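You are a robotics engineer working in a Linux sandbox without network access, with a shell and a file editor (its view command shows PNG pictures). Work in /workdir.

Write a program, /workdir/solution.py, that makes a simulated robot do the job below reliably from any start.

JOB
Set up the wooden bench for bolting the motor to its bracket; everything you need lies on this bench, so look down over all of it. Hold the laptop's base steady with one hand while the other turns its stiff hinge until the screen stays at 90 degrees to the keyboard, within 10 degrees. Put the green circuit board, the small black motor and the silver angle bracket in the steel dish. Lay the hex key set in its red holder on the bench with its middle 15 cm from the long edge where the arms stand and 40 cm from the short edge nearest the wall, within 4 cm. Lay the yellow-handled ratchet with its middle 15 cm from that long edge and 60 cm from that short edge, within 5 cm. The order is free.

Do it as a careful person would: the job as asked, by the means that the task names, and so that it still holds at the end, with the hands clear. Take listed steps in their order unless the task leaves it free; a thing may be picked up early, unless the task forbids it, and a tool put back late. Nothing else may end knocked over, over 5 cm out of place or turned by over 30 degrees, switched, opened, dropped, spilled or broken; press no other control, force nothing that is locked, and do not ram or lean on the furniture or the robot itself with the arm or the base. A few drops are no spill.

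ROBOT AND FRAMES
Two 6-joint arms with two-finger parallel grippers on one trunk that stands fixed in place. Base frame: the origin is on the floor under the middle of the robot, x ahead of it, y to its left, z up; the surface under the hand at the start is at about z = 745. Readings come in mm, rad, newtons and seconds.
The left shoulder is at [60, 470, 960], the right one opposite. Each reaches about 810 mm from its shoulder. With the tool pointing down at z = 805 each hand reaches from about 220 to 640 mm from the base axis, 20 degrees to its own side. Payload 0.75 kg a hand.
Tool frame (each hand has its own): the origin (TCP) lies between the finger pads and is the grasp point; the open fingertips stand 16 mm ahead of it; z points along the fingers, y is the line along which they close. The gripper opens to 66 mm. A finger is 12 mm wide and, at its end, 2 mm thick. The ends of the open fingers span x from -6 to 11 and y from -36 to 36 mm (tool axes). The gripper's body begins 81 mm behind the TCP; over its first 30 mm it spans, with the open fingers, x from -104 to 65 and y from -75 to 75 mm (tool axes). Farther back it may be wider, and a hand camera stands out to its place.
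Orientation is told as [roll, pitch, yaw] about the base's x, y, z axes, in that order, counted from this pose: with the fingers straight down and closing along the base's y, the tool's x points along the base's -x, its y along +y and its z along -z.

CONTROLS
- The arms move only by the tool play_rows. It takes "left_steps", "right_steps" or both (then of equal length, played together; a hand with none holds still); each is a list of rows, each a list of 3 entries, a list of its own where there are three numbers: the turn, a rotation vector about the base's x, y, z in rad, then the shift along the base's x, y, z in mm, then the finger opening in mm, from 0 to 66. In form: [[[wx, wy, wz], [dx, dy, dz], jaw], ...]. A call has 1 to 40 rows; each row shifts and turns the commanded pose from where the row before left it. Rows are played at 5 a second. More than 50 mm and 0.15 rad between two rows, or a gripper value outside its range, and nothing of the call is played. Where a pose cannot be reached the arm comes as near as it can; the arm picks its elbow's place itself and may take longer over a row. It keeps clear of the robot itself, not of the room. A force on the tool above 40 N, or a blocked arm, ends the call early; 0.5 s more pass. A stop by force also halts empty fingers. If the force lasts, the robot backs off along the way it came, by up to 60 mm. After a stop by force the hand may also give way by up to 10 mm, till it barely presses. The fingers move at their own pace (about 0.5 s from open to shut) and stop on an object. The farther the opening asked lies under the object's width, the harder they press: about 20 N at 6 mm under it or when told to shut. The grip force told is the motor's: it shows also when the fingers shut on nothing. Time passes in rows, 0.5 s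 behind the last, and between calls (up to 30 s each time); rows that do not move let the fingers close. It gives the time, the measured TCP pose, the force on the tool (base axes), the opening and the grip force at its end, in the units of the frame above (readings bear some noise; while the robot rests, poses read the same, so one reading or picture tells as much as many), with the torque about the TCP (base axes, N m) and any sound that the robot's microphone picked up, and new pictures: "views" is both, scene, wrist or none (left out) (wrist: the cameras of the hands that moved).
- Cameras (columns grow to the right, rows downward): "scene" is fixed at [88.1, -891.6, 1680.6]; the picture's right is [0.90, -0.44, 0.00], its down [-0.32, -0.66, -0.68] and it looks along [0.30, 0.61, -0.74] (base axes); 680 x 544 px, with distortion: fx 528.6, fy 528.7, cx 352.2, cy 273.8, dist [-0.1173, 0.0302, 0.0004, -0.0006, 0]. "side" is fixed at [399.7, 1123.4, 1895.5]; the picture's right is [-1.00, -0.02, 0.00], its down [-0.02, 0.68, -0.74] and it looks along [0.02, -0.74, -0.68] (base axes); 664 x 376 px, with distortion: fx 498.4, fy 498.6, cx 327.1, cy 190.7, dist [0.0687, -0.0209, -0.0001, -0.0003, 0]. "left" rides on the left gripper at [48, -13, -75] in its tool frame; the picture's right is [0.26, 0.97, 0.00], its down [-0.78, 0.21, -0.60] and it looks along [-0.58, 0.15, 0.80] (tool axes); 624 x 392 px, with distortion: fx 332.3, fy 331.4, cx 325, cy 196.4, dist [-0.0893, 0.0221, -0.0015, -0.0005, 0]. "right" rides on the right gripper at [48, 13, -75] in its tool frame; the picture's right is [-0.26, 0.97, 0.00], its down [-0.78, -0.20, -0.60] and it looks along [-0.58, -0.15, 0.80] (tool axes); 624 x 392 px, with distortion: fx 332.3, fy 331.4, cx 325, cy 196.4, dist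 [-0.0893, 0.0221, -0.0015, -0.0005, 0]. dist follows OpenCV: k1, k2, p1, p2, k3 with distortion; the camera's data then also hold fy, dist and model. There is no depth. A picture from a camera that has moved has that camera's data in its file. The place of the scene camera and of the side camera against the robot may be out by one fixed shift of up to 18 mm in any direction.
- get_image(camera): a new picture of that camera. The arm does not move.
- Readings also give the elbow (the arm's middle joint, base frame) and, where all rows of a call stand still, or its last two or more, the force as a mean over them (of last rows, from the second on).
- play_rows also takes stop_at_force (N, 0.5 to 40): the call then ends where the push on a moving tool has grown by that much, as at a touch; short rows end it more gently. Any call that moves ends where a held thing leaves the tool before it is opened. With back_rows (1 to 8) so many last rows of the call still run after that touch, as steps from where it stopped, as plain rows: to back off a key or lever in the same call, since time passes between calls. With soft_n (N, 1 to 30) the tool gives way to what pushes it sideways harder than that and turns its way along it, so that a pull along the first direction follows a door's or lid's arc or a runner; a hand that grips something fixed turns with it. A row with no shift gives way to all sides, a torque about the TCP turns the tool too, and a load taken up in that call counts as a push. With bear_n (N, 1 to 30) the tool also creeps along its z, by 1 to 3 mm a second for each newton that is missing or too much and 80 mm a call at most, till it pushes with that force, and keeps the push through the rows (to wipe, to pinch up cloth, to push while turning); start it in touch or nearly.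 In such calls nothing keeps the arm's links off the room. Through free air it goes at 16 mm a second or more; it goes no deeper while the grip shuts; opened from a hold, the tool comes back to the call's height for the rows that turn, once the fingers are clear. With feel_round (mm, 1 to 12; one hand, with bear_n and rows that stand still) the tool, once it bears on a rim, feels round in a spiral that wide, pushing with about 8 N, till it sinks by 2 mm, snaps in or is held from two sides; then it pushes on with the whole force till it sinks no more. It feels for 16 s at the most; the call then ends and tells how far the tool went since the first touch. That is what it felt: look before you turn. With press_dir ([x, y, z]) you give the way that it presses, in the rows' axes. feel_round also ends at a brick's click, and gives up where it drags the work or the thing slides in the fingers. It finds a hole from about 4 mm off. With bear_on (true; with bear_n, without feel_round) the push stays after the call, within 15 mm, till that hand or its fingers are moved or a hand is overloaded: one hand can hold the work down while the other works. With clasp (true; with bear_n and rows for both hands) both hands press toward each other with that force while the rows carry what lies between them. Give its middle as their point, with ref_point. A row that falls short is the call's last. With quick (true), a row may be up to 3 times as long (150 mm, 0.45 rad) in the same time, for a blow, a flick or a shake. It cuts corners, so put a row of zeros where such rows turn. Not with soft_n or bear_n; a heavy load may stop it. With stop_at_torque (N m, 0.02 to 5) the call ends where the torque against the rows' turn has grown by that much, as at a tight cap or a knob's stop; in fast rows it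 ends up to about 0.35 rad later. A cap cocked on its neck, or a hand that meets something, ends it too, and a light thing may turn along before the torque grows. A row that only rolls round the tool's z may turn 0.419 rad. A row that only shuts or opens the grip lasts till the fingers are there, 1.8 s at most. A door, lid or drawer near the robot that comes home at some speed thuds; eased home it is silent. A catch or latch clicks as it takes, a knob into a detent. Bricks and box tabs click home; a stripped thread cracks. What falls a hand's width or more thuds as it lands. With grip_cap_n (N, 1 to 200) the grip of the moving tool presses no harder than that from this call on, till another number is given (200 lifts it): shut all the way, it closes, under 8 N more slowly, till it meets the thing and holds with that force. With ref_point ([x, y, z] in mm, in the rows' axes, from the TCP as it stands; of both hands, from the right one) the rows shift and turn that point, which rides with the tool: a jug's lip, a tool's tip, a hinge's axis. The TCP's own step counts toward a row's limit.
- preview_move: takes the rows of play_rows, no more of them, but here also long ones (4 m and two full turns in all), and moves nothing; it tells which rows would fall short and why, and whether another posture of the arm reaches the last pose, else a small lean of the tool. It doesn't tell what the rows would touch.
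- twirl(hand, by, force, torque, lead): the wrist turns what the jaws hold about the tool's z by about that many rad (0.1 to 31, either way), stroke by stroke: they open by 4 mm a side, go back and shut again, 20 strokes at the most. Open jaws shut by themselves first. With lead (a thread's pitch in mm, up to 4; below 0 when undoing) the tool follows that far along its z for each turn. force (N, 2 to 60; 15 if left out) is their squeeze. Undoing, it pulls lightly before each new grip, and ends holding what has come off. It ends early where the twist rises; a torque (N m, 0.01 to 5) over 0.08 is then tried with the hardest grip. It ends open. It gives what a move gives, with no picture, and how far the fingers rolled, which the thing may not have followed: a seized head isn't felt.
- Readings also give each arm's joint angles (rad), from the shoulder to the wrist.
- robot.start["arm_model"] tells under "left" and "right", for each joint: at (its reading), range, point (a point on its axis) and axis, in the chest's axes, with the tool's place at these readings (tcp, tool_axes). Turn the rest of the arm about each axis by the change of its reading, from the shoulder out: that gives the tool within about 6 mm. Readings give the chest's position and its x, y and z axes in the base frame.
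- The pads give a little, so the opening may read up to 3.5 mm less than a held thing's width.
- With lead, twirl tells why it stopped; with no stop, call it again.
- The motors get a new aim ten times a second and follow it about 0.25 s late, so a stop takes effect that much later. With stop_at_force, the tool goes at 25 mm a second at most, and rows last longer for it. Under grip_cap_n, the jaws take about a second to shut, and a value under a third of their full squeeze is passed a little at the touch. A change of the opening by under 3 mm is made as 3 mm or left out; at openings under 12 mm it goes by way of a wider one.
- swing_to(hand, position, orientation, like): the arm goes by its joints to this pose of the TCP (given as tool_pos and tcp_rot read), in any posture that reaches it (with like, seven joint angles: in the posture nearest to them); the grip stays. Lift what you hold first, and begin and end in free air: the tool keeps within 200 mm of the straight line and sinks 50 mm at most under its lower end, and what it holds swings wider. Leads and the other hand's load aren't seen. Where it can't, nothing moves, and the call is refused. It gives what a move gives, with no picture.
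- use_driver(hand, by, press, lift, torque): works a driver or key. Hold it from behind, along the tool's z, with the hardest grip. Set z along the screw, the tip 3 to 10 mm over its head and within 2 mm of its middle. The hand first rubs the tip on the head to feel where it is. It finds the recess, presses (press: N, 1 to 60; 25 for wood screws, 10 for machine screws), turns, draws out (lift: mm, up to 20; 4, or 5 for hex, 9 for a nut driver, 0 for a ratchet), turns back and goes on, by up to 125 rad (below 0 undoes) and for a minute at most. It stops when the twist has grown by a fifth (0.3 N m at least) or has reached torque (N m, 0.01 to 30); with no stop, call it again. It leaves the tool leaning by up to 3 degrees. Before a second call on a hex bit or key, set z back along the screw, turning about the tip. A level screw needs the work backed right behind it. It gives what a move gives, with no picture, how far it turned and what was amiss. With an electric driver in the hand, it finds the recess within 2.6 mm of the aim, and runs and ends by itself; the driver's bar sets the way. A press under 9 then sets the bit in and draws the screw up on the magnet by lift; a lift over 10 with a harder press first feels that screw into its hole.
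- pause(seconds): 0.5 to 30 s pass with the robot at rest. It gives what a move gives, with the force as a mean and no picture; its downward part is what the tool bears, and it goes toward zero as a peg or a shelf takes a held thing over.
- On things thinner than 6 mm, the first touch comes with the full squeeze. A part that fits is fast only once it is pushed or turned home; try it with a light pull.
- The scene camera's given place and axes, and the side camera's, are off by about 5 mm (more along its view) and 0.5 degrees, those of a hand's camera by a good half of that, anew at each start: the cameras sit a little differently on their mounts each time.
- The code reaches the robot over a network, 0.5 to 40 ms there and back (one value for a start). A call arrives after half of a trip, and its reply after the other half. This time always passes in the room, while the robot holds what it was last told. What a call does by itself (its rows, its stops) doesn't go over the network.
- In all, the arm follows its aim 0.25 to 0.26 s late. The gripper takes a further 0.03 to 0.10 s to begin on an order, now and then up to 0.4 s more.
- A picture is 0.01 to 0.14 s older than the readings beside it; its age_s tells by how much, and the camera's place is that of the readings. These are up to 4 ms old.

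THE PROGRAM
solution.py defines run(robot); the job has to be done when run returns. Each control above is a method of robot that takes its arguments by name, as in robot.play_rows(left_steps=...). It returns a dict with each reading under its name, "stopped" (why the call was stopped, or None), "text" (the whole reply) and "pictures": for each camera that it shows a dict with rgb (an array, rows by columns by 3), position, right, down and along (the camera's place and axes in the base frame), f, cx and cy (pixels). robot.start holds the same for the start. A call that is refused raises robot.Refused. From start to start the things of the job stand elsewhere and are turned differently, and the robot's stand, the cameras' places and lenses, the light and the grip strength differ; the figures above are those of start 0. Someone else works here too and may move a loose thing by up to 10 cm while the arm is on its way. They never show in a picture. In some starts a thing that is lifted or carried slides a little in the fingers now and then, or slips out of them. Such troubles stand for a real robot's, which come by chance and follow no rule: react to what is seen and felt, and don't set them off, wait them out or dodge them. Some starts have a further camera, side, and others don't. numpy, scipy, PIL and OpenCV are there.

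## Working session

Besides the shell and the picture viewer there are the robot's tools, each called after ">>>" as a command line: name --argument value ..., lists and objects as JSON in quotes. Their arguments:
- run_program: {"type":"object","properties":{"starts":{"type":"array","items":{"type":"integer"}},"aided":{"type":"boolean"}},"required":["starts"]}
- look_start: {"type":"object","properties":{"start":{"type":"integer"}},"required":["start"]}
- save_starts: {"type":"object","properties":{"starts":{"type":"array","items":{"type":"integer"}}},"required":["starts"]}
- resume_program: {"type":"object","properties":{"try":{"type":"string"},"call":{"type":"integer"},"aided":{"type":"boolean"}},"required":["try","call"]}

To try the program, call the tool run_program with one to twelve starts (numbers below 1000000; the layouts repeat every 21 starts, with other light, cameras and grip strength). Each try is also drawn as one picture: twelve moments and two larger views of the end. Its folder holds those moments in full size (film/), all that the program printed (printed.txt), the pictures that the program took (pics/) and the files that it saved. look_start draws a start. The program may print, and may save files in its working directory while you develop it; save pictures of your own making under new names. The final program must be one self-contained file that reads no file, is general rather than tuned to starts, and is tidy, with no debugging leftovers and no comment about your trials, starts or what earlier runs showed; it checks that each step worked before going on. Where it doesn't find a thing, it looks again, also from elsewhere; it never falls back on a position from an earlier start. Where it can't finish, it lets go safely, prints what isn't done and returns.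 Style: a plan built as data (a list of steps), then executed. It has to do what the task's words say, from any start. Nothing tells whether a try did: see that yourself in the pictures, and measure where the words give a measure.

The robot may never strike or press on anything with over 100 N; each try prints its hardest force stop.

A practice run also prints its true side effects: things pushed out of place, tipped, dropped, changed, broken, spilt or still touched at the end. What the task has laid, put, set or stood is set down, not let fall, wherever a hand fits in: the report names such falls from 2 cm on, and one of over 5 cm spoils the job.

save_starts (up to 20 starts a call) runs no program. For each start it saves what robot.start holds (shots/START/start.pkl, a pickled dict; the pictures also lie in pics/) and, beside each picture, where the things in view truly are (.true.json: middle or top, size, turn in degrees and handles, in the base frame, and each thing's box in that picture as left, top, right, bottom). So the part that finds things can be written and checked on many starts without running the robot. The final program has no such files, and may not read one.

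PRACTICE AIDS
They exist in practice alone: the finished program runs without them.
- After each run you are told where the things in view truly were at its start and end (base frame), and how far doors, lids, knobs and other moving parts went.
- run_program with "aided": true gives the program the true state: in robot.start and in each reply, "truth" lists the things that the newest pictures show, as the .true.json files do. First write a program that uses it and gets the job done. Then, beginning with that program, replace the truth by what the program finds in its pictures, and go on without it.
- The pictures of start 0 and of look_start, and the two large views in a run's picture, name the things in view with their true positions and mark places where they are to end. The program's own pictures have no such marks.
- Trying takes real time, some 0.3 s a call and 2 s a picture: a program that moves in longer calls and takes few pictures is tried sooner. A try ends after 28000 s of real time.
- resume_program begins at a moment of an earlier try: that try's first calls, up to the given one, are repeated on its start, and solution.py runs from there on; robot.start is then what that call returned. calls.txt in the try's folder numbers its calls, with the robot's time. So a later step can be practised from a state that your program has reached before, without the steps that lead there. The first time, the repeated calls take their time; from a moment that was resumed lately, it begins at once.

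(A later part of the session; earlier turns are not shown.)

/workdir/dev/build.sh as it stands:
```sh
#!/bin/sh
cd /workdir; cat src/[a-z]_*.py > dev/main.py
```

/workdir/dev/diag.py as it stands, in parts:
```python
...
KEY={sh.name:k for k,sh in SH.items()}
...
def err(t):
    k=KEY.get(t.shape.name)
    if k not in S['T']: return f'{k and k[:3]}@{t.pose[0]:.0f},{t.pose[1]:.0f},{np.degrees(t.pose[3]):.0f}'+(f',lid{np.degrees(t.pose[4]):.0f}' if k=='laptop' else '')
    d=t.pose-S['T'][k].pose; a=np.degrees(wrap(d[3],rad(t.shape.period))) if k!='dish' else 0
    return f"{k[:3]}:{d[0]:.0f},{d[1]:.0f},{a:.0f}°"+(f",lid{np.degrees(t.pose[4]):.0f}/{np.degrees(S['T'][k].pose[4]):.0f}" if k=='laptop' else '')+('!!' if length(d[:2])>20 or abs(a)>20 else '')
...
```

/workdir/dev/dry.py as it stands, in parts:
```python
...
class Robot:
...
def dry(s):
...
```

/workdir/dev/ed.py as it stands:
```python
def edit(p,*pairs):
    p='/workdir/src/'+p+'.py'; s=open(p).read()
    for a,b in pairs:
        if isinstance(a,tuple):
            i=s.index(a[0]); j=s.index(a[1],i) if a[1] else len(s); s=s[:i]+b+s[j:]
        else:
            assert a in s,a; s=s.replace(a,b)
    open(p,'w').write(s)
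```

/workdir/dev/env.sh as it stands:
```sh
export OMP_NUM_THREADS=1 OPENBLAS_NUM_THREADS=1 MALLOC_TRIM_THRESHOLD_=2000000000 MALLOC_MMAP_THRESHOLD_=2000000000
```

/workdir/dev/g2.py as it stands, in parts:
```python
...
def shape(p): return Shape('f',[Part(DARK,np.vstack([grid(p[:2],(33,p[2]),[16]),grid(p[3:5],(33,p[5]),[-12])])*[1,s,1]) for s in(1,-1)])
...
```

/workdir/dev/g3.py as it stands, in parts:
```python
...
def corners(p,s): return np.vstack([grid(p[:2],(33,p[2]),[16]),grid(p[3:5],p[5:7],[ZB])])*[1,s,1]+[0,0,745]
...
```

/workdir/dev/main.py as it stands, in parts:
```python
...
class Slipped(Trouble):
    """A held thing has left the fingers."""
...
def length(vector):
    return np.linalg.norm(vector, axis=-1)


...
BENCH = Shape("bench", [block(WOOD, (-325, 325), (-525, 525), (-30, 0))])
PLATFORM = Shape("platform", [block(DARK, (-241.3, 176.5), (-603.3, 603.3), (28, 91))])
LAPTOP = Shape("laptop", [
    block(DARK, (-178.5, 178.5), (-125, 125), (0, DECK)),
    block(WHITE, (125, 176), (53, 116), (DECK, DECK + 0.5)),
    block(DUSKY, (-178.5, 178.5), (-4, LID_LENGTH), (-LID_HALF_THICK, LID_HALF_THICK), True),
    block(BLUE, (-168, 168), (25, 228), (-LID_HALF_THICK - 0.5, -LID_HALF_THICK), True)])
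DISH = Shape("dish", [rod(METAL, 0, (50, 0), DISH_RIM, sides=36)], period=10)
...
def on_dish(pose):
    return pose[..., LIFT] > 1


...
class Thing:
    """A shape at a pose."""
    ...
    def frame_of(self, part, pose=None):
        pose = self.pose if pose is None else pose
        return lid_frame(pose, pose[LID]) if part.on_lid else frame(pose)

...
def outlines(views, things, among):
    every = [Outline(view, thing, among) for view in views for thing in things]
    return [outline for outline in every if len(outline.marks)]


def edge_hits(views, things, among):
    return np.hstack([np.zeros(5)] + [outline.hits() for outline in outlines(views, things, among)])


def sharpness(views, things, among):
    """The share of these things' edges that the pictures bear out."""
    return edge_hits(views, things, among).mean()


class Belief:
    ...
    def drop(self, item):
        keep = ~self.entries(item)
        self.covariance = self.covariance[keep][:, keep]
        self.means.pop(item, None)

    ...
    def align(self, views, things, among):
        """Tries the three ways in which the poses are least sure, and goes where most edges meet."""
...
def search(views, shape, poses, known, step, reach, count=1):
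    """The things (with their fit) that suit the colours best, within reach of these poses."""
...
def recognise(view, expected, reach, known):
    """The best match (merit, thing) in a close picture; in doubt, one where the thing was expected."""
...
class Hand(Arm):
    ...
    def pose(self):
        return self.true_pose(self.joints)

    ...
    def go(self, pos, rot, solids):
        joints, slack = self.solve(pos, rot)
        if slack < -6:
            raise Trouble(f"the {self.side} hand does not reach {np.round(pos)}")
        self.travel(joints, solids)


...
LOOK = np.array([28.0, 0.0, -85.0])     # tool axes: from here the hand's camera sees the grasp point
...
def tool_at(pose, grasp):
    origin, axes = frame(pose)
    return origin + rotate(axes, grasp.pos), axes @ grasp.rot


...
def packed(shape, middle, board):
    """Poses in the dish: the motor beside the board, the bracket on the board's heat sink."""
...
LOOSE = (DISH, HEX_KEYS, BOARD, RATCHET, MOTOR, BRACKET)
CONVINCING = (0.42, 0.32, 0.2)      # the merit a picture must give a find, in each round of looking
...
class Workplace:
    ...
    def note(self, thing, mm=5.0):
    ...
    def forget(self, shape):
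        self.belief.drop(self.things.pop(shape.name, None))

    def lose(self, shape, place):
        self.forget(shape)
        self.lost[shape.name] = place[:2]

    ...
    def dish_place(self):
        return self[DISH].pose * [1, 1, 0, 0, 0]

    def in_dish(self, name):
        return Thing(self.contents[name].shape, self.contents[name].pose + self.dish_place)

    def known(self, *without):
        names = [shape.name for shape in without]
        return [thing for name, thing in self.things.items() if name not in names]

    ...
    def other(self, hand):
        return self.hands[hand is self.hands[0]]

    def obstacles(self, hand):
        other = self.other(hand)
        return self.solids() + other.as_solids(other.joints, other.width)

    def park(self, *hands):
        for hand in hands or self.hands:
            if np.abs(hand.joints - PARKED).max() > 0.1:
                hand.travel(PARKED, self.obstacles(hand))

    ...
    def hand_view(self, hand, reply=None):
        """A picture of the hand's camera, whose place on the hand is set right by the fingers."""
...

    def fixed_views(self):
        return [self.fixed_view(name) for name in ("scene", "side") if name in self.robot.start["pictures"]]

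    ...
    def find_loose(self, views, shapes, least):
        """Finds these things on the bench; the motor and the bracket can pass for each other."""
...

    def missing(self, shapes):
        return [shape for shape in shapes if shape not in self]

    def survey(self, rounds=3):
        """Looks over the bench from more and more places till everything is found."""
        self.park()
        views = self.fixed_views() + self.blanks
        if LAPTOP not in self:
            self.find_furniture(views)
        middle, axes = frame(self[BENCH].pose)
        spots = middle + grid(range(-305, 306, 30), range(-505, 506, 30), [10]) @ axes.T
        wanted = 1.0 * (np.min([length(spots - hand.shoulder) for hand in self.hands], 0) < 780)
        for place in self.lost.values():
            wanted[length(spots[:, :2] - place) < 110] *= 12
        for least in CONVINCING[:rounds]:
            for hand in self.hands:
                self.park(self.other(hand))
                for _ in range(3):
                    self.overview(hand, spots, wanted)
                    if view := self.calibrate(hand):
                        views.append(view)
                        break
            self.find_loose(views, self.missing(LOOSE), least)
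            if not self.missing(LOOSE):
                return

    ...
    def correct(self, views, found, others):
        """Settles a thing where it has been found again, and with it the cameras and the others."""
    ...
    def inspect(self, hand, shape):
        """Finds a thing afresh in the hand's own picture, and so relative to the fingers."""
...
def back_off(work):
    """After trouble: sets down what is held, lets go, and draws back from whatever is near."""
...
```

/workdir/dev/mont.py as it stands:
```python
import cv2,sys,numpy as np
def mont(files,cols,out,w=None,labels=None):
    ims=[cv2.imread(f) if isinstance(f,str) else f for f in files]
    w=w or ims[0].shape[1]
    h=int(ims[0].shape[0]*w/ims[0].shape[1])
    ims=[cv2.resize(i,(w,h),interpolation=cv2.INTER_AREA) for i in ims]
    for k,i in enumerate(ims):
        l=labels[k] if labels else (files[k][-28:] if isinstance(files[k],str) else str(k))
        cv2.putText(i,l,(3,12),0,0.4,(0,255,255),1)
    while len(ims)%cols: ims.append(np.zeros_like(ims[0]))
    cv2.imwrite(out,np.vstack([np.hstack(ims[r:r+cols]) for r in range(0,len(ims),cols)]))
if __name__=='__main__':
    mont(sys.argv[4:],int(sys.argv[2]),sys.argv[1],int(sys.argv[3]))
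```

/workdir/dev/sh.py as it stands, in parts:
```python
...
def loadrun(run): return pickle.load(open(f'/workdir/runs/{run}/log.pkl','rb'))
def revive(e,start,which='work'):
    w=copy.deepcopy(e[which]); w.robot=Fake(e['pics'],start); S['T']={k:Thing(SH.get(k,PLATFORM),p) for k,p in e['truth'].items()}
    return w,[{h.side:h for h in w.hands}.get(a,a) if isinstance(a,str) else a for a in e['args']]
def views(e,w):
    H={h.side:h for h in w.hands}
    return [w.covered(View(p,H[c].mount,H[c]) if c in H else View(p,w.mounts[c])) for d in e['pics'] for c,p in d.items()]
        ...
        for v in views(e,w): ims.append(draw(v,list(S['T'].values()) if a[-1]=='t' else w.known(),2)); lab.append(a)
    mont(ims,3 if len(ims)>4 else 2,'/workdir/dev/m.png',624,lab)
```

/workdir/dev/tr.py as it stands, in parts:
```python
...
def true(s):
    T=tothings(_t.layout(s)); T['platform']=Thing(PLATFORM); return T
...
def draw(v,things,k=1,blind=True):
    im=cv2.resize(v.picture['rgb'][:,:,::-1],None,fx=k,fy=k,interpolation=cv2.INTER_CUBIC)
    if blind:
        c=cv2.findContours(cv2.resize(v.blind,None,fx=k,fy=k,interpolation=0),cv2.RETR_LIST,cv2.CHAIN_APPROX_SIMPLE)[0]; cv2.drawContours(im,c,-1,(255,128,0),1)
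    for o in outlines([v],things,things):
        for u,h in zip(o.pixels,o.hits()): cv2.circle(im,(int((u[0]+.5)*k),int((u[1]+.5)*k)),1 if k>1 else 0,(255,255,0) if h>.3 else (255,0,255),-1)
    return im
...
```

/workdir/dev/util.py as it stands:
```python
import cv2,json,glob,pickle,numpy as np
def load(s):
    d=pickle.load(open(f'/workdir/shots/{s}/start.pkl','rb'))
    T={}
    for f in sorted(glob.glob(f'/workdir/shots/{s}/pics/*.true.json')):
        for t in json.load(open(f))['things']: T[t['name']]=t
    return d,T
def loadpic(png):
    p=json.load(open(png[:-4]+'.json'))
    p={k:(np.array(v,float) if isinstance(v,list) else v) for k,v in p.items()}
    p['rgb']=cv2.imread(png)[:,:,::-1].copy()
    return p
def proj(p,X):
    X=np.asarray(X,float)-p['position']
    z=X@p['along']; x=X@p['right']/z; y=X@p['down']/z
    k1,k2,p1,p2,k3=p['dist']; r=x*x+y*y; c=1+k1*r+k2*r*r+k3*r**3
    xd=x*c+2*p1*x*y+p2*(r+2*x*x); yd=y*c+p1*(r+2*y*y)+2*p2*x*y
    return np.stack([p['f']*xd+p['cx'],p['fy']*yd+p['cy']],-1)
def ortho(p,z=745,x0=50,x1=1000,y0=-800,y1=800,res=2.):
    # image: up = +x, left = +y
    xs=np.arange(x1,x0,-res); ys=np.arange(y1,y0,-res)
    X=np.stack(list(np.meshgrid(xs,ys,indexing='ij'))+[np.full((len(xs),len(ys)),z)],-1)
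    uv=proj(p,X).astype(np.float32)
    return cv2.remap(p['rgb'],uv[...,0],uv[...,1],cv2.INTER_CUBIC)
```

```bash
cd /workdir && . dev/env.sh && cd dev && cat > j6.py <<'E'
"""replays inspects: as they were, and with the expected pose displaced; in-dish merits"""
from sh import *
import os
rng=np.random.default_rng(1)
runs=[r for r in sorted(os.listdir('../runs')) if os.path.exists(f'../runs/{r}/log.pkl')][int(sys.argv[1])::2]
for run in runs:
    try: L,C,st=loadrun(run)
    except Exception as e: continue
    for e in L:
        if e['call']!='inspect': continue
        w,(h,shape)=revive(e,st); k=diag.KEY[shape.name]
        if k not in('dish','ratchet') and rng.random()>.25: continue
        v=w.hand_view(h); w.belief.align([v],w.known(),w.known())
        m,f=recognise(v,w[shape],115,w.known(shape)); out=f'{run} {e["n"]} A {k} load{len(h.load)>0:d} {m:.2f} {err(f)}'
        a=rng.uniform(0,7); ex=Thing(shape,w[shape].pose+np.r_[rng.uniform(50,100)*np.array([np.cos(a),np.sin(a)]),0,rng.normal(0,.3)*(k!='dish'),0])
        m2,f2=recognise(v,ex,115,w.known(shape)); out+=f' B {m2:.2f} {err(f2)}'
        if k=='dish' and not len(h.load) and 'circuit board' in w.contents:
            w.correct([v],f,w.known(shape))
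            for sh in (BOARD,MOTOR,BRACKET):
                there=sh.name in w.contents
                t=w.in_dish(sh.name) if there else Thing(sh,packed(sh,w[DISH].pose[:2],w.in_dish(BOARD.name).pose)[0])
                m3,f3=recognise(v,t,30,[]); out+=f' | {int(there)} {m3:.2f} {err(f3) if there else sh.name[-7:-4]}'
        print(out,flush=True)
    del L,C
E
(python j6.py 0 > j6_0.txt 2>&1 &) ; (python j6.py 1 > j6_1.txt 2>&1 &); sleep 500; pgrep -f j6.py; cat j6_?.txt | wc -l;  cat j6_?.txt | awk '$7~/!!/ || $6<0.6 || $10~/!!/' | cut -c1-100; echo; grep -h "|" j6_?.txt | cut -d' ' -f1,2,11- 
```

```text
319
017_start0 76 A motor load0 1.48 mot:-3,2,0° B 0.33 mot:-38,-91,-36°!!
017_start6 40 A dish load1 1.09 dis:0,3,0° B 0.15 dis:-27,-83,0°!!
017_start8 44 A dish load1 0.92 dis:0,4,0° B 0.25 dis:-42,-77,0°!!
017_start8 52 A dish load0 0.96 dis:-1,4,0° B 0.25 dis:-33,-57,0°!! | 1 1.06 boa:-2,4,1° | 0 0.08 m 
017_start8 84 A motor load0 1.37 mot:4,0,1° B 0.24 mot:25,82,-19°!!
018_start18 58 A dish load0 1.38 dis:-1,0,0° B 0.32 dis:27,-49,0°!! | 1 1.36 boa:1,7,-0° | 0 0.31 m 
018_start18 91 A dish load1 0.76 dis:1,11,0° B 0.40 dis:-32,52,0°!!
018_start27 205 A motor load0 1.38 mot:-3,1,11° B 0.85 mot:-4,3,-40°!!
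018_start27 213 A motor load0 1.50 mot:2,-1,1° B 0.13 mot:19,107,-19°!!
018_start66 156 A dish load1 1.16 dis:-4,-0,0° B 0.28 dis:12,-74,0°!!
020_start17 62 A dish load1 0.78 dis:-2,4,0° B 0.61 dis:7,83,0°!!
020_start17 179 A ratchet load0 0.77 rat:-3,2,-1° B 0.16 rat:6,55,-138°!!
020_start17 192 A ratchet load0 0.81 rat:-2,2,-1° B 0.22 rat:23,55,11°!!
020_start17 194 A ratchet load0 0.86 rat:-3,1,-0° B 0.15 rat:-103,36,-172°!!
020_start17 215 A ratchet load0 0.78 rat:-3,2,-0° B 0.14 rat:-44,-86,-30°!!
020_start17 225 A ratchet load0 0.87 rat:-3,1,-0° B 0.37 rat:-175,59,-148°!!
020_start38 133 A dish load1 0.71 dis:-3,2,0° B 0.00 dis:96,-2,0°!!
020_start38 240 A dish load1 1.08 dis:-4,4,0° B 0.30 dis:156,50,0°!!
018_start14 82 A dish load1 1.12 dis:-2,2,0° B 0.30 dis:-22,-48,0°!!
018_start19 114 A dish load1 0.85 dis:2,-1,0° B 0.31 dis:-135,-6,0°!!
018_start25 40 A dish load1 1.06 dis:-3,0,0° B 0.24 dis:-22,-65,0°!!
018_start47 78 A dish load1 1.12 dis:-2,-0,0° B 0.30 dis:-21,-73,0°!!
020_start27 57 A motor load0 1.60 mot:4,-4,0° B 0.01 mot:53,-24,17°!!

016_start1 49 | 1 1.27 boa:-4,2,0° | 0 0.35 m | 0 0.38 bra
016_start1 90 | 1 1.33 boa:-1,4,3° | 1 1.27 mot:-0,4,-0° | 0 0.65 bra
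016_start1 141 | 1 0.37 boa:-3,5,0° | 1 1.05 mot:-7,8,1° | 1 1.25 bra:-3,5,1°
017_start0 51 | 1 1.34 boa:1,2,0° | 0 0.32 m | 0 0.24 bra
017_start0 91 | 1 1.39 boa:-2,3,1° | 1 1.28 mot:-3,4,-1° | 0 0.39 bra
017_start0 138 | 1 0.41 boa:-1,1,-0° | 1 1.19 mot:-2,3,0° | 1 1.06 bra:-1,1,1°
017_start11 50 | 1 1.52 boa:-2,-2,0° | 0 0.40 m | 0 0.90 bra
017_start11 100 | 1 1.18 boa:-1,-2,0° | 1 1.41 mot:-1,2,-0° | 0 0.94 bra
017_start11 141 | 1 0.78 boa:-4,-2,0° | 1 1.39 mot:-3,4,-0° | 1 1.12 bra:-2,-1,-1°
017_start6 48 | 1 1.34 boa:3,1,0° | 0 0.23 m | 0 0.15 bra
017_start6 68 | 1 1.38 boa:3,3,1° | 1 1.42 mot:5,8,-0° | 0 0.34 bra
017_start8 52 | 1 1.06 boa:-2,4,1° | 0 0.08 m | 0 0.41 bra
017_start8 100 | 1 1.25 boa:-2,5,0° | 1 1.35 mot:-0,4,1° | 0 0.50 bra
017_start8 141 | 1 0.33 boa:-1,5,0° | 1 1.06 mot:-7,6,1° | 1 1.12 bra:-9,3,18°
018_start13 47 | 1 1.28 boa:-1,-0,-0° | 0 0.30 m | 0 0.71 bra
018_start13 87 | 1 1.34 boa:-1,-3,-0° | 1 1.14 mot:-1,-2,0° | 0 0.51 bra
018_start13 131 | 1 0.46 boa:-1,-1,1° | 1 1.10 mot:1,-2,-2° | 1 1.30 bra:-0,-1,-0°
018_start18 58 | 1 1.36 boa:1,7,-0° | 0 0.31 m | 0 0.39 bra
018_start18 80 | 1 1.29 boa:-1,5,-0° | 1 1.25 mot:0,6,-0° | 0 0.48 bra
018_start18 99 | 1 0.18 boa:17,-8,17° | 1 1.14 mot:2,10,-1° | 1 1.20 bra:-1,6,0°
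018_start20 48 | 1 1.45 boa:-1,4,-0° | 0 0.30 m | 0 0.19 bra
018_start20 92 | 1 1.04 boa:-3,-1,-1° | 1 1.34 mot:-2,-2,1° | 0 0.56 bra
018_start20 133 | 1 0.40 boa:-1,21,1°!! | 1 1.42 mot:-2,1,-1° | 1 1.24 bra:-2,-1,0°
018_start27 203 | 1 1.43 boa:-0,-2,-1° | 0 0.50 m | 0 0.23 bra
018_start27 267 | 1 1.15 boa:-3,3,-0° | 1 1.35 mot:-1,2,-0° | 0 0.33 bra
018_start27 287 | 1 0.53 boa:-2,2,-0° | 1 1.16 mot:-8,5,-1° | 1 1.12 bra:-3,2,-0°
018_start66 123 | 1 1.25 boa:-3,0,-1° | 0 0.30 m | 0 0.51 bra
018_start66 164 | 1 1.25 boa:-2,-3,-1° | 1 1.27 mot:-2,-4,-1° | 0 0.38 bra
018_start66 184 | 1 0.32 boa:16,8,-7° | 1 1.11 mot:1,-2,-0° | 1 1.26 bra:-6,-1,-90°!!
018_start79 52 | 1 1.48 boa:0,-3,1° | 0 0.53 m | 0 0.28 bra
018_start79 242 | 1 0.65 boa:-4,2,0° | 0 0.30 m | 1 1.44 bra:-4,1,1°
020_start17 30 | 1 1.30 boa:-3,6,-0° | 0 0.38 m | 0 0.23 bra
020_start38 102 | 1 1.28 boa:-6,2,1° | 0 0.30 m | 0 0.16 bra
020_start38 250 | 1 1.37 boa:-2,-2,-0° | 1 1.26 mot:-2,-1,0° | 0 0.42 bra
020_start38 269 | 1 0.83 boa:-1,3,-1° | 1 1.21 mot:-2,1,0° | 1 1.20 bra:-1,3,1°
016_start2 79 | 1 1.26 boa:-0,3,-1° | 0 0.19 m | 0 0.49 bra
016_start2 143 | 1 1.37 boa:1,0,1° | 1 1.25 mot:3,2,0° | 0 0.30 bra
016_start2 196 | 1 0.43 boa:-5,1,-1° | 1 1.06 mot:2,3,1° | 1 1.27 bra:1,2,-0°
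017_start10 46 | 1 1.42 boa:-3,-4,-0° | 0 0.30 m | 0 0.92 bra
017_start10 88 | 1 1.18 boa:-5,-1,0° | 1 1.33 mot:-1,-1,-0° | 0 0.86 bra
017_start10 136 | 1 0.38 boa:-1,1,1° | 1 1.21 mot:-4,0,-1° | 1 1.37 bra:-4,0,1°
017_start12 51 | 1 1.37 boa:-0,-2,-0° | 0 0.17 m | 0 0.19 bra
017_start12 90 | 1 1.28 boa:-1,-3,0° | 1 1.18 mot:-1,-4,1° | 0 0.42 bra
017_start12 129 | 1 0.46 boa:2,1,0° | 1 1.08 mot:0,0,2° | 1 1.09 bra:-1,-1,-1°
017_start7 47 | 1 1.30 boa:-2,2,-0° | 0 0.17 m | 0 0.28 bra
017_start7 88 | 1 1.41 boa:-2,-0,-0° | 1 1.30 mot:-1,5,3° | 0 0.51 bra
017_start7 151 | 1 0.54 boa:-0,-0,0° | 1 1.20 mot:1,3,4° | 1 1.00 bra:0,1,2°
017_start9 49 | 1 1.47 boa:-2,3,1° | 0 0.41 m | 0 0.30 bra
017_start9 69 | 1 1.30 boa:-3,1,1° | 1 1.36 mot:-2,1,1° | 0 0.89 bra
018_start14 50 | 1 1.31 boa:-1,3,0° | 0 0.51 m | 0 0.32 bra
018_start14 90 | 1 1.38 boa:-1,1,0° | 1 1.20 mot:2,-1,1° | 0 0.40 bra
018_start14 110 | 1 0.35 boa:-2,3,1° | 1 1.15 mot:1,5,-1° | 1 1.16 bra:-4,3,1°
018_start19 60 | 1 1.48 boa:0,-0,-0° | 0 0.30 m | 0 0.24 bra
018_start19 100 | 1 1.02 boa:3,-0,-0° | 1 1.24 mot:2,0,0° | 0 0.42 bra
018_start19 123 | 1 0.50 boa:-1,3,-1° | 1 1.22 mot:4,1,-1° | 1 1.32 bra:2,1,0°
018_start25 48 | 1 1.47 boa:0,2,1° | 0 0.30 m | 0 0.17 bra
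018_start25 89 | 1 1.35 boa:-0,3,1° | 1 1.39 mot:-1,5,1° | 0 0.43 bra
018_start25 128 | 1 0.61 boa:-3,37,-89°!! | 1 1.45 mot:-3,-0,2° | 1 1.34 bra:-2,-1,1°
018_start47 47 | 1 1.48 boa:-3,1,1° | 0 0.35 m | 0 0.20 bra
018_start47 67 | 1 1.36 boa:-4,0,-0° | 1 1.16 mot:-3,7,2° | 0 0.39 bra
018_start47 87 | 1 0.59 boa:-2,38,91°!! | 1 1.07 mot:-2,-14,-1° | 1 1.39 bra:-3,0,1°
018_start78 70 | 1 1.39 boa:-3,6,3° | 0 0.30 m | 0 0.80 bra
018_start78 111 | 1 1.31 boa:-4,4,2° | 1 1.16 mot:-0,-6,-10° | 0 0.55 bra
018_start78 130 | 1 0.29 boa:-3,-13,4° | 1 1.19 mot:-3,1,-2° | 1 1.40 bra:-3,2,1°
018_start93 50 | 1 1.35 boa:-3,0,-1° | 0 0.44 m | 0 0.28 bra
018_start93 70 | 1 1.14 boa:-4,2,-0° | 1 1.32 mot:-3,1,0° | 0 0.37 bra
018_start93 90 | 1 0.41 boa:-4,3,-0° | 1 1.11 mot:-4,3,1° | 1 1.15 bra:-5,2,-1°
020_start27 53 | 1 1.46 boa:2,1,0° | 0 0.30 m | 0 0.44 bra
020_start27 73 | 1 1.43 boa:-1,2,-0° | 1 1.29 mot:-1,3,0° | 0 0.47 bra
020_start27 93 | 1 0.35 boa:-10,21,72°!! | 1 1.20 mot:0,-1,-0° | 1 1.21 bra:0,-1,-0°
```

```bash
cd /workdir && cat > /tmp/e4.py <<'E'
import sys; sys.path.insert(0,'/workdir/dev')
from ed import edit
edit('g_world',("(0.15 if shape is DISH else 0.5"+"5)","0.5"),
('''        self.belief.drop(self.things.pop(shape.name, None))
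''','''        self.contents.pop(shape.name, None)
        self.belief.drop(self.things.pop(shape.name, None))
'''))
edit('h_skills',
('''def put(work, shape, hand, grasp, place):''','''def look_in_dish(work, shape, hand):
    view = work.inspect(hand, DISH)
    merit, found = recognise(view, work.in_dish(shape.name), 45, [])
    if merit < 0.7:
        raise Slipped(f"the {shape.name} is not to be seen in the dish")
    work.note(found)


def put(work, shape, hand, grasp, place):'''),
(('''    view = work.inspect(hand, DISH if on_dish(place) else shape)''','def move_thing'),'''    if on_dish(place):
        look_in_dish(work, shape, hand)
    else:
        work.inspect(hand, shape)


def trace_slip(work, shape, hand, grasp, place):
    """A thing that has slipped near the dish, and is nowhere on the bench, has fallen into the dish."""
    spot = hand.pose[0]
    work.lose(shape, spot)
    if on_dish(place) and DISH in work and length(spot[:2] - work.dish_place[:2]) < 130:
        back_off(work)
        work.survey(2)
        if shape not in work:
            work.note(Thing(shape, place))
            pos, rot = tool_at(place, grasp)
            work.park(work.other(hand))
            hand.go(pos + rot @ LOOK, rot, work.obstacles(hand))
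            look_in_dish(work, shape, hand)


'''),
(('''        spot = hand.pose[0]
        work.lose(shape, spot)
        if on_dish(place) and DISH in work and length(spot[:2] - work.dish_place[:2]) < 110:''','''        raise
    except Trouble:
        if len(hand.load)'''),'''        trace_slip(work, shape, hand, grasp, place)
'''))
E
python /tmp/e4.py; sh dev/build.sh; . dev/env.sh; cd dev; cat > j7.py <<'E'
"""j7.py RUN n : replays find_loose of the survey that ended at call n"""
from sh import *
L,C,st=loadrun(sys.argv[1]); n=int(sys.argv[2])
i=max(j for j,e in enumerate(L) if e['n']<=n); j=max(k for k in range(i+1) if L[k]['call']=='fixed_views')
w,_=revive(L[i],st,'after'); V=[]
for e in L[j:i+1]:
    w1,_=revive(e,st,'after'); V+=views(e,w1)
cr=main.credit
def credit(views,fit,thing,known):
    m=cr(views,fit,thing,known); print(err(thing),f'm {m:.2f} fit {fit:.2f}',[f'{sharpness([v],[thing],known+[thing]):.2f}/{len(edge_hits([v],[thing],known+[thing]))-5}' for v in views]); return m
main.credit=credit
sh=[SH[k] for k in sys.argv[3:]]
for s in sh: w.forget(s)
w.find_loose(V,sh,CONVINCING[0])
mont([draw(v,w.known(),2) for v in V],2,'/workdir/dev/m.png',760,[str(k) for k in range(len(V))])
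E
python j7.py 020_start17 76 bracket; python j7.py 020_start17 294 bracket;
```

```text
bra:-70,-5,171°!! m 2.61 fit 1.79 ['0.35/46', '0.31/23', '0.28/61', '0.22/44']
bra:-49,46,47°!! m 2.45 fit 1.64 ['0.37/27', '0.26/31', '0.23/59', '0.29/43']
bra:1,41,-37°!! m 1.57 fit 1.13 ['0.00/0', '0.17/13', '0.12/74', '0.35/38']
bra:-67,12,132°!! m 2.81 fit 1.90 ['0.37/50', '0.50/35', '0.24/70', '0.18/52']
bra:-49,40,42°!! m 2.54 fit 1.77 ['0.18/22', '0.26/30', '0.18/69', '0.47/52']
```

View /workdir/dev/m.png

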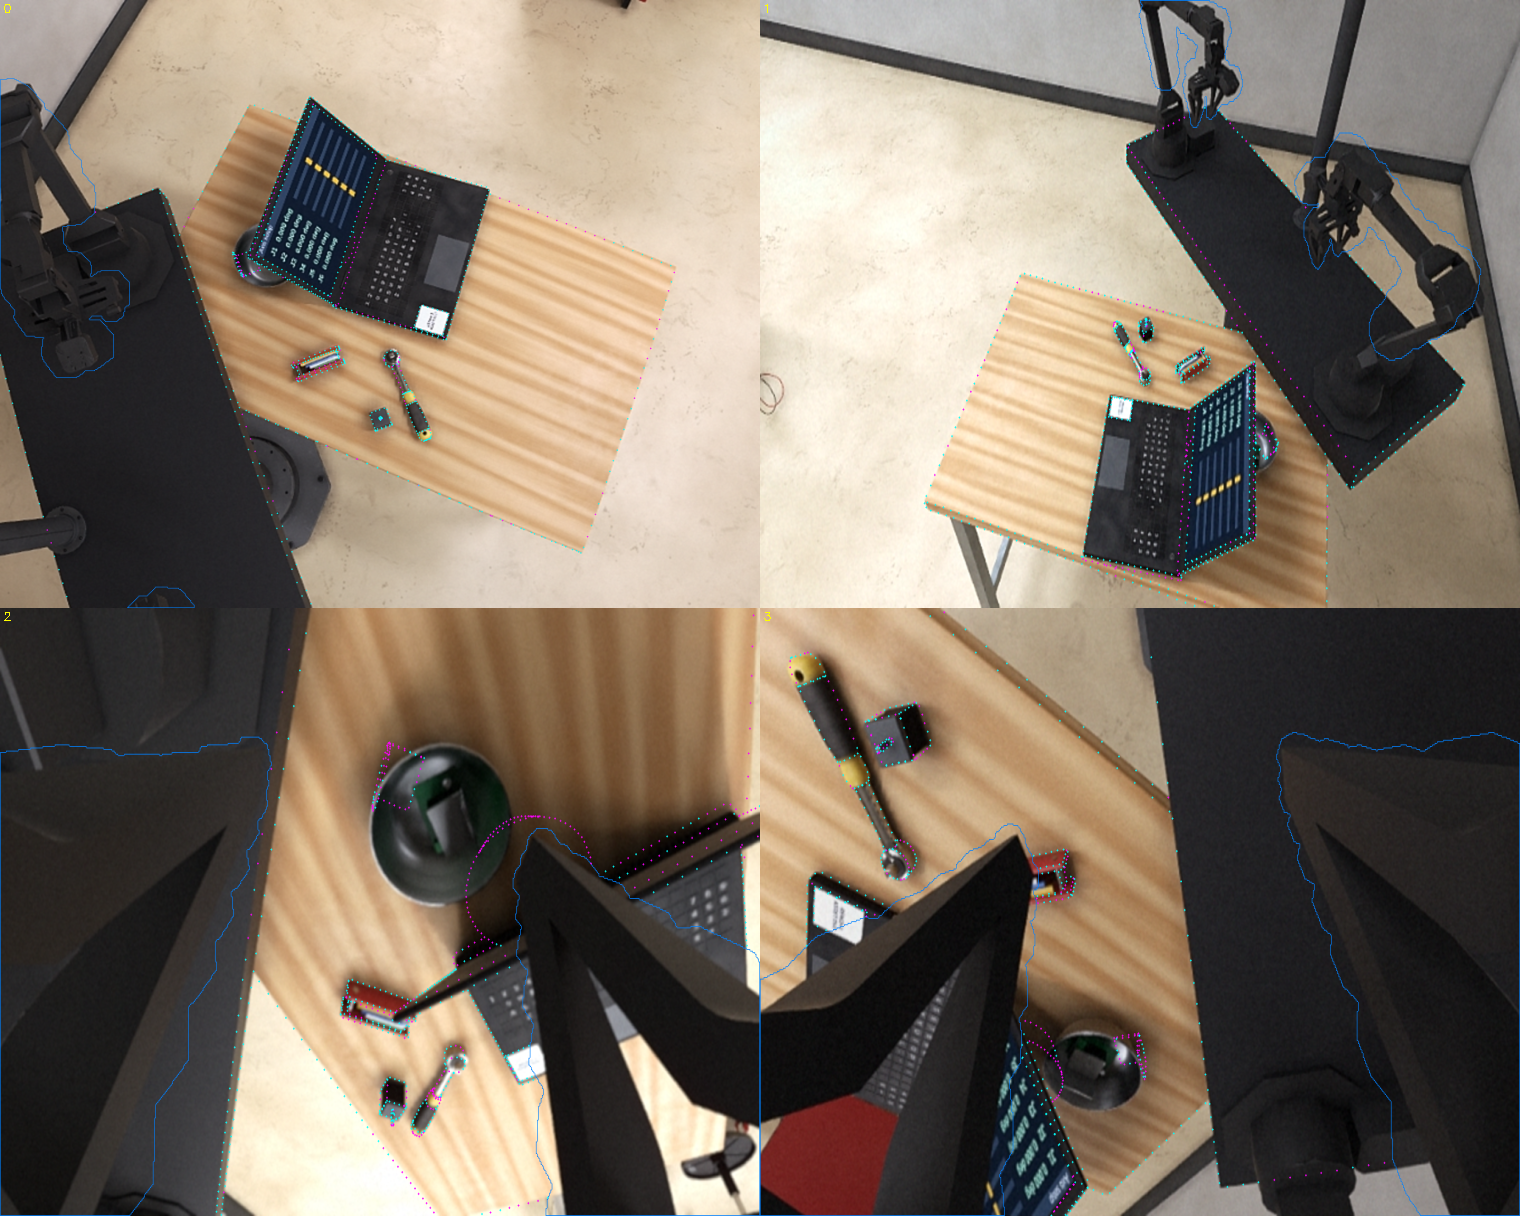

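```bash
cd /workdir && cat > /tmp/e5.py <<'E'
import sys; sys.path.insert(0,'/workdir/dev')
from ed import edit
edit('g_world',
('''    def missing(self, shapes):''','''    def doubt(self, views):
        """Gives up the places of things that these pictures do not bear out."""
        for thing in self.known(PLATFORM, BENCH, LAPTOP):
            known = self.known(thing.shape)
            fit, match = search(views, thing.shape, [thing.pose], known, 3, 6)[0]
            if credit(views, fit, match, known) < 0.15 * len(outlines(views, [thing], self.known())):
                self.lose(thing.shape, thing.pose)

    def missing(self, shapes):'''),
('''            self.find_loose(views, self.missing(LOOSE), least)
''','''            self.doubt(views)
            self.find_loose(views, self.missing(LOOSE), least)
'''))
E
python /tmp/e5.py; sh dev/build.sh; . dev/env.sh; cd dev; cat > j8.py <<'E'
"""credit of the believed poses in re-surveys"""
from sh import *
import os
rng=np.random.default_rng(0); G=[];B=[]
for run in [r for r in sorted(os.listdir('../runs')) if os.path.exists(f'../runs/{r}/log.pkl')]:
    try: L,C,st=loadrun(run)
    except Exception as e: continue
    for j in range(1,len(L)-2):
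        if [e['call'] for e in L[j:j+3]]!=['fixed_views','calibrate','calibrate']: continue
        w,_=revive(L[j+2],st,'after'); V=[]
        for e in L[j:j+3]: V+=views(e,revive(e,st,'after')[0])
        for t in w.known(PLATFORM,BENCH,LAPTOP):
            kn=w.known(t.shape)
            def q(p):
                fit,m=search(V,t.shape,[p],kn,3,6)[0]; n=len(outlines(V,[m],kn+[m])); return round(credit(V,fit,m,kn)/max(n,1e-3),2),n
            G.append((*q(t.pose),run,L[j]['n'],err(t)))
            a=rng.uniform(0,7); B.append((*q(t.pose+np.r_[rng.uniform(40,100)*np.array([np.cos(a),np.sin(a)]),0,0,0]),t.shape.name))
print(len(G))
for g in sorted(G)[:32]: print(*g)
print([tuple(map(str,b)) for b in sorted(B)[-14:]])
E
python j8.py
```

```text
347
-0.37 3 020_start17 208 dis:116,-17,0°!!
-0.37 3 020_start17 218 dis:116,-17,0°!!
-0.36 3 020_start17 171 dis:115,-18,0°!!
-0.36 3 020_start17 185 dis:115,-18,0°!!
-0.35 3 020_start17 240 dis:117,-17,0°!!
-0.34 3 020_start17 148 dis:115,-18,0°!!
-0.26 4 020_start17 71 dis:115,-19,0°!!
-0.26 4 020_start38 148 dis:132,2,0°!!
-0.26 4 020_start38 156 dis:132,2,0°!!
-0.24 4 020_start38 196 dis:134,2,0°!!
-0.23 4 020_start17 107 dis:114,-19,0°!!
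-0.22 4 020_start17 273 dis:116,-16,0°!!
-0.22 4 020_start17 281 dis:116,-16,0°!!
-0.22 4 020_start17 311 dis:116,-16,0°!!
-0.2 4 020_start17 319 dis:116,-16,0°!!
-0.18 4 020_start17 289 dis:116,-16,0°!!
-0.16 4 020_start17 79 dis:115,-19,0°!!
-0.16 4 020_start17 297 dis:116,-16,0°!!
-0.16 4 020_start17 327 dis:116,-16,0°!!
-0.15 4 020_start17 87 dis:114,-19,0°!!
-0.14 4 020_start17 335 dis:116,-16,0°!!
0.52 3 020_start17 240 bra:-67,10,137°!!
0.53 3 020_start17 185 bra:-66,9,137°!!
0.53 4 020_start17 311 bra:-62,-5,159°!!
0.53 4 020_start17 319 bra:-62,-5,158°!!
0.55 3 020_start17 171 bra:-66,9,136°!!
0.55 3 020_start17 208 bra:-67,9,137°!!
0.55 4 020_start17 273 bra:-65,10,137°!!
0.55 4 020_start17 281 bra:-64,10,137°!!
0.56 3 020_start17 148 bra:-66,8,137°!!
0.57 3 020_start17 218 bra:-67,10,137°!!
0.57 4 020_start17 107 bra:-64,8,136°!!
[('0.25', '4', 'dish'), ('0.3', '4', 'dish'), ('0.3', '4', 'dish'), ('0.3', '4', 'dish'), ('0.31', '2', 'angle bracket'), ('0.31', '3', 'dish'), ('0.32', '2', 'angle bracket'), ('0.32', '3', 'dish'), ('0.32', '4', 'dish'), ('0.33', '4', 'dish'), ('0.35', '3', 'angle bracket'), ('0.35', '3', 'dish'), ('0.37', '4', 'dish'), ('0.43', '4', 'dish')]
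```

```bash
cd /workdir && sed -i 's/< 0.15 \* len(outlines(views, \[thing\], self.known()))/< 0.3 * len(outlines(views, [thing], self.known()))/' src/g_world.py && sh dev/build.sh && . dev/env.sh && cd dev && (python dry.py 17 38 59 80 0 1 2 3 4 5 6 7 > d0.txt 2>&1 &) ; cd /workdir/dev; . ./env.sh; python dry.py 8 9 10 11 12 13 14 15 16 18 19 20 101 > d1.txt 2>&1; sleep 30; cat d0.txt d1.txt | cut -c1-250
```

```text
17 boa:L14 bra:L0 slid left 68 lean 35 [no way to reach the side of the laptop] boa:L0 mot:L27 bra:L14 set:L27 rat:R28 [no way to reach the side of the laptop] [leave the laptop where it stood] | z [ 66  72 101 141 251  74  68] len 1754 over 47 rows 
38 moved motor boa:L14 bra:L14 slid left 68 lean 35 [no way to reach the side of the laptop] boa:L0 mot:L14 bra:L0 set:L27 rat:R28 [no way to reach the side of the laptop] [leave the laptop where it stood] | z [ 66 136 101 141 155  74  68] len 1844 o
59 moved ratchet boa:L14 bra:L0 slid left 68 lean 35 [no way to reach the side of the laptop] boa:L0 mot:L27 bra:L14 set:L27 rat:R36 [no way to reach the side of the laptop] [leave the laptop where it stood] | z [ 66  72 101 141 251  74  68] len 1810
80 moved dish boa:L14 bra:L0 slid left 68 lean 35 [no way to reach the side of the laptop] boa:L0 mot:L27 bra:L14 set:L27 rat:R28 [no way to reach the side of the laptop] [leave the laptop where it stood] | z [ 66  72  98 199 250  74  68] len 1939 ov
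0 boa:L0 mot:R14 mot:L14 bra:L29 set:L14 rat:R0 | z [ 97  71 129 115  65  63] len 1591 over 0 rows 875 cpu 36
1 boa:L0 mot:R14 mot:L14 bra:R14 bra:L0 set:L0 rat:R0 | z [ 99  70 103  72 114  68  77] len 1923 over 0 rows 1035 cpu 23
2 boa:R0 boa:L14 mot:R0 mot:L27 bra:R14 bra:L27 set:R14 rat:R0 | z [ 66 110  70 103  73 115  66  64] len 1987 over 0 rows 1144 cpu 33
3 boa:L0 mot:R40 mot:L14 bra:L40 set:L14 rat:R0 | z [ 98  71 104 115  65  83] len 1579 over 0 rows 854 cpu 27
8 boa:L14 mot:R14 mot:L14 bra:R0 bra:L14 set:L14 rat:R14 | z [103  70 105  73 119  64  64] len 1679 over 0 rows 999 cpu 24
9 boa:L0 mot:L27 bra:L27 set:L14 rat:R0 | z [106 105 125  71  63] len 1845 over 0 rows 763 cpu 25
10 boa:L27 mot:R27 mot:L14 bra:R0 bra:L0 set:L14 rat:R14 | z [100  69 102  74 122  64  71] len 1764 over 0 rows 988 cpu 28
11 boa:L0 mot:R14 mot:L14 bra:R27 bra:L14 set:L0 rat:R14 | z [ 95  84 105  76 138  65  62] len 1706 over 0 rows 1046 cpu 27
12 boa:L0 mot:R27 mot:L14 bra:R0 bra:L14 set:L0 rat:R27 | z [ 98  72 116  72 115  64  88] len 1335 over 0 rows 978 cpu 29
13 boa:L14 mot:R0 mot:L14 bra:R0 bra:L0 set:L0 rat:R0 | z [ 99  87 103  73 114  69  63] len 2185 over 0 rows 972 cpu 26
14 boa:L14 mot:R14 mot:L14 bra:L14 set:L29 rat:R0 | z [125  71 102 124  69  63] len 2142 over 0 rows 871 cpu 27
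15 boa:L41 mot:R27 mot:L14 bra:L27 set:R28 rat:R0 | z [122  77 110 118  72  62] len 1629 over 0 rows 889 cpu 25
16 boa:L0 mot:R0 mot:L14 bra:L14 set:L40 rat:R0 | z [ 99  71 105 132  65  63] len 1757 over 0 rows 816 cpu 30
18 boa:L0 mot:L27 bra:L27 set:L0 rat:R0 | z [101 107 124  66  63] len 1448 over 0 rows 711 cpu 22
19 boa:L14 mot:R0 mot:L14 bra:L27 set:L18 rat:R0 | z [ 97  73 110 111 121  74  63] len 1480 over 0 rows 933 cpu 24
20 boa:L0 mot:R14 mot:L14 bra:R0 bra:L0 set:L0 rat:R0 | z [100  71 100  75 114  79  62] len 1734 over 0 rows 987 cpu 23
101 moved motor boa:L14 bra:L14 slid left 68 lean 35 [no way to reach the side of the laptop] boa:L0 mot:L14 bra:L18 set:L27 rat:R28 [no way to reach the side of the laptop] [leave the laptop where it stood] | z [ 66  73 101 139 152  74  68] len 1715
```

```bash
cd /workdir && . dev/env.sh && cd dev && cat > top.py <<'E'
from tr import *
def top(T,extra=(),name='m.png',paths=()):
    k=1.1; im=np.full((int(900*k),int(1300*k),3),255,np.uint8)
    def px(p): return np.int32(np.c_[(650-p[:,1])*k,(950-p[:,0])*k])
    for n,t in T.items():
        for part in t.shape.parts:
            o,ax=t.frame_of(part); c=o+part.corners@ax.T
            cv2.polylines(im,[cv2.convexHull(px(c))],True,(0,0,200) if part.on_lid else (0,0,0),1)
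        cv2.putText(im,n,tuple(px(t.pose[None,:2])[0].tolist()),0,.45,(200,0,0))
    for m,r in extra:
        for a,b in zip(px(m),r): cv2.circle(im,tuple(a.tolist()),int(b*k),(0,160,0),1)
    for P in paths: cv2.polylines(im,[px(P)],False,(255,0,255),1)
    cv2.imwrite('/workdir/dev/'+name,im)
E
cat > j9.py <<'E'
import dry,main
from top import *
ps=main.plan_slide; n=[0]
def plan_slide(arms,laptop,travel,solids):
    n[0]+=1
    if n[0]==2:
        T=dry.R0.T; print({k:t.pose[:2].round().tolist() for k,t in T.items()},travel); top(T,paths=[P for t,P in dry.R0.paths]); sys.exit()
    return ps(arms,laptop,travel,solids)
main.plan_slide=plan_slide
T=true(17); print({k:t.pose[:2].round().tolist() for k,t in T.items()}); dry.R0=dry.Robot(T); main.run(dry.R0)
E
python j9.py
```

```text
{'board': [392.0, 201.0], 'motor': [435.0, -22.0], 'bracket': [486.0, 110.0], 'keys': [234.0, 104.0], 'ratchet': [629.0, -133.0], 'dish': [329.0, 390.0], 'laptop': [641.0, 296.0], 'bench': [566.0, 177.0], 'platform': [0.0, 0.0]}
{'board': [292.0, 226.0], 'motor': [435.0, -22.0], 'bracket': [386.0, 85.0], 'keys': [234.0, 104.0], 'ratchet': [629.0, -133.0], 'dish': [329.0, 390.0], 'laptop': [597.0, 244.0], 'bench': [566.0, 177.0], 'platform': [0.0, 0.0]} -68.00000000000007
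```

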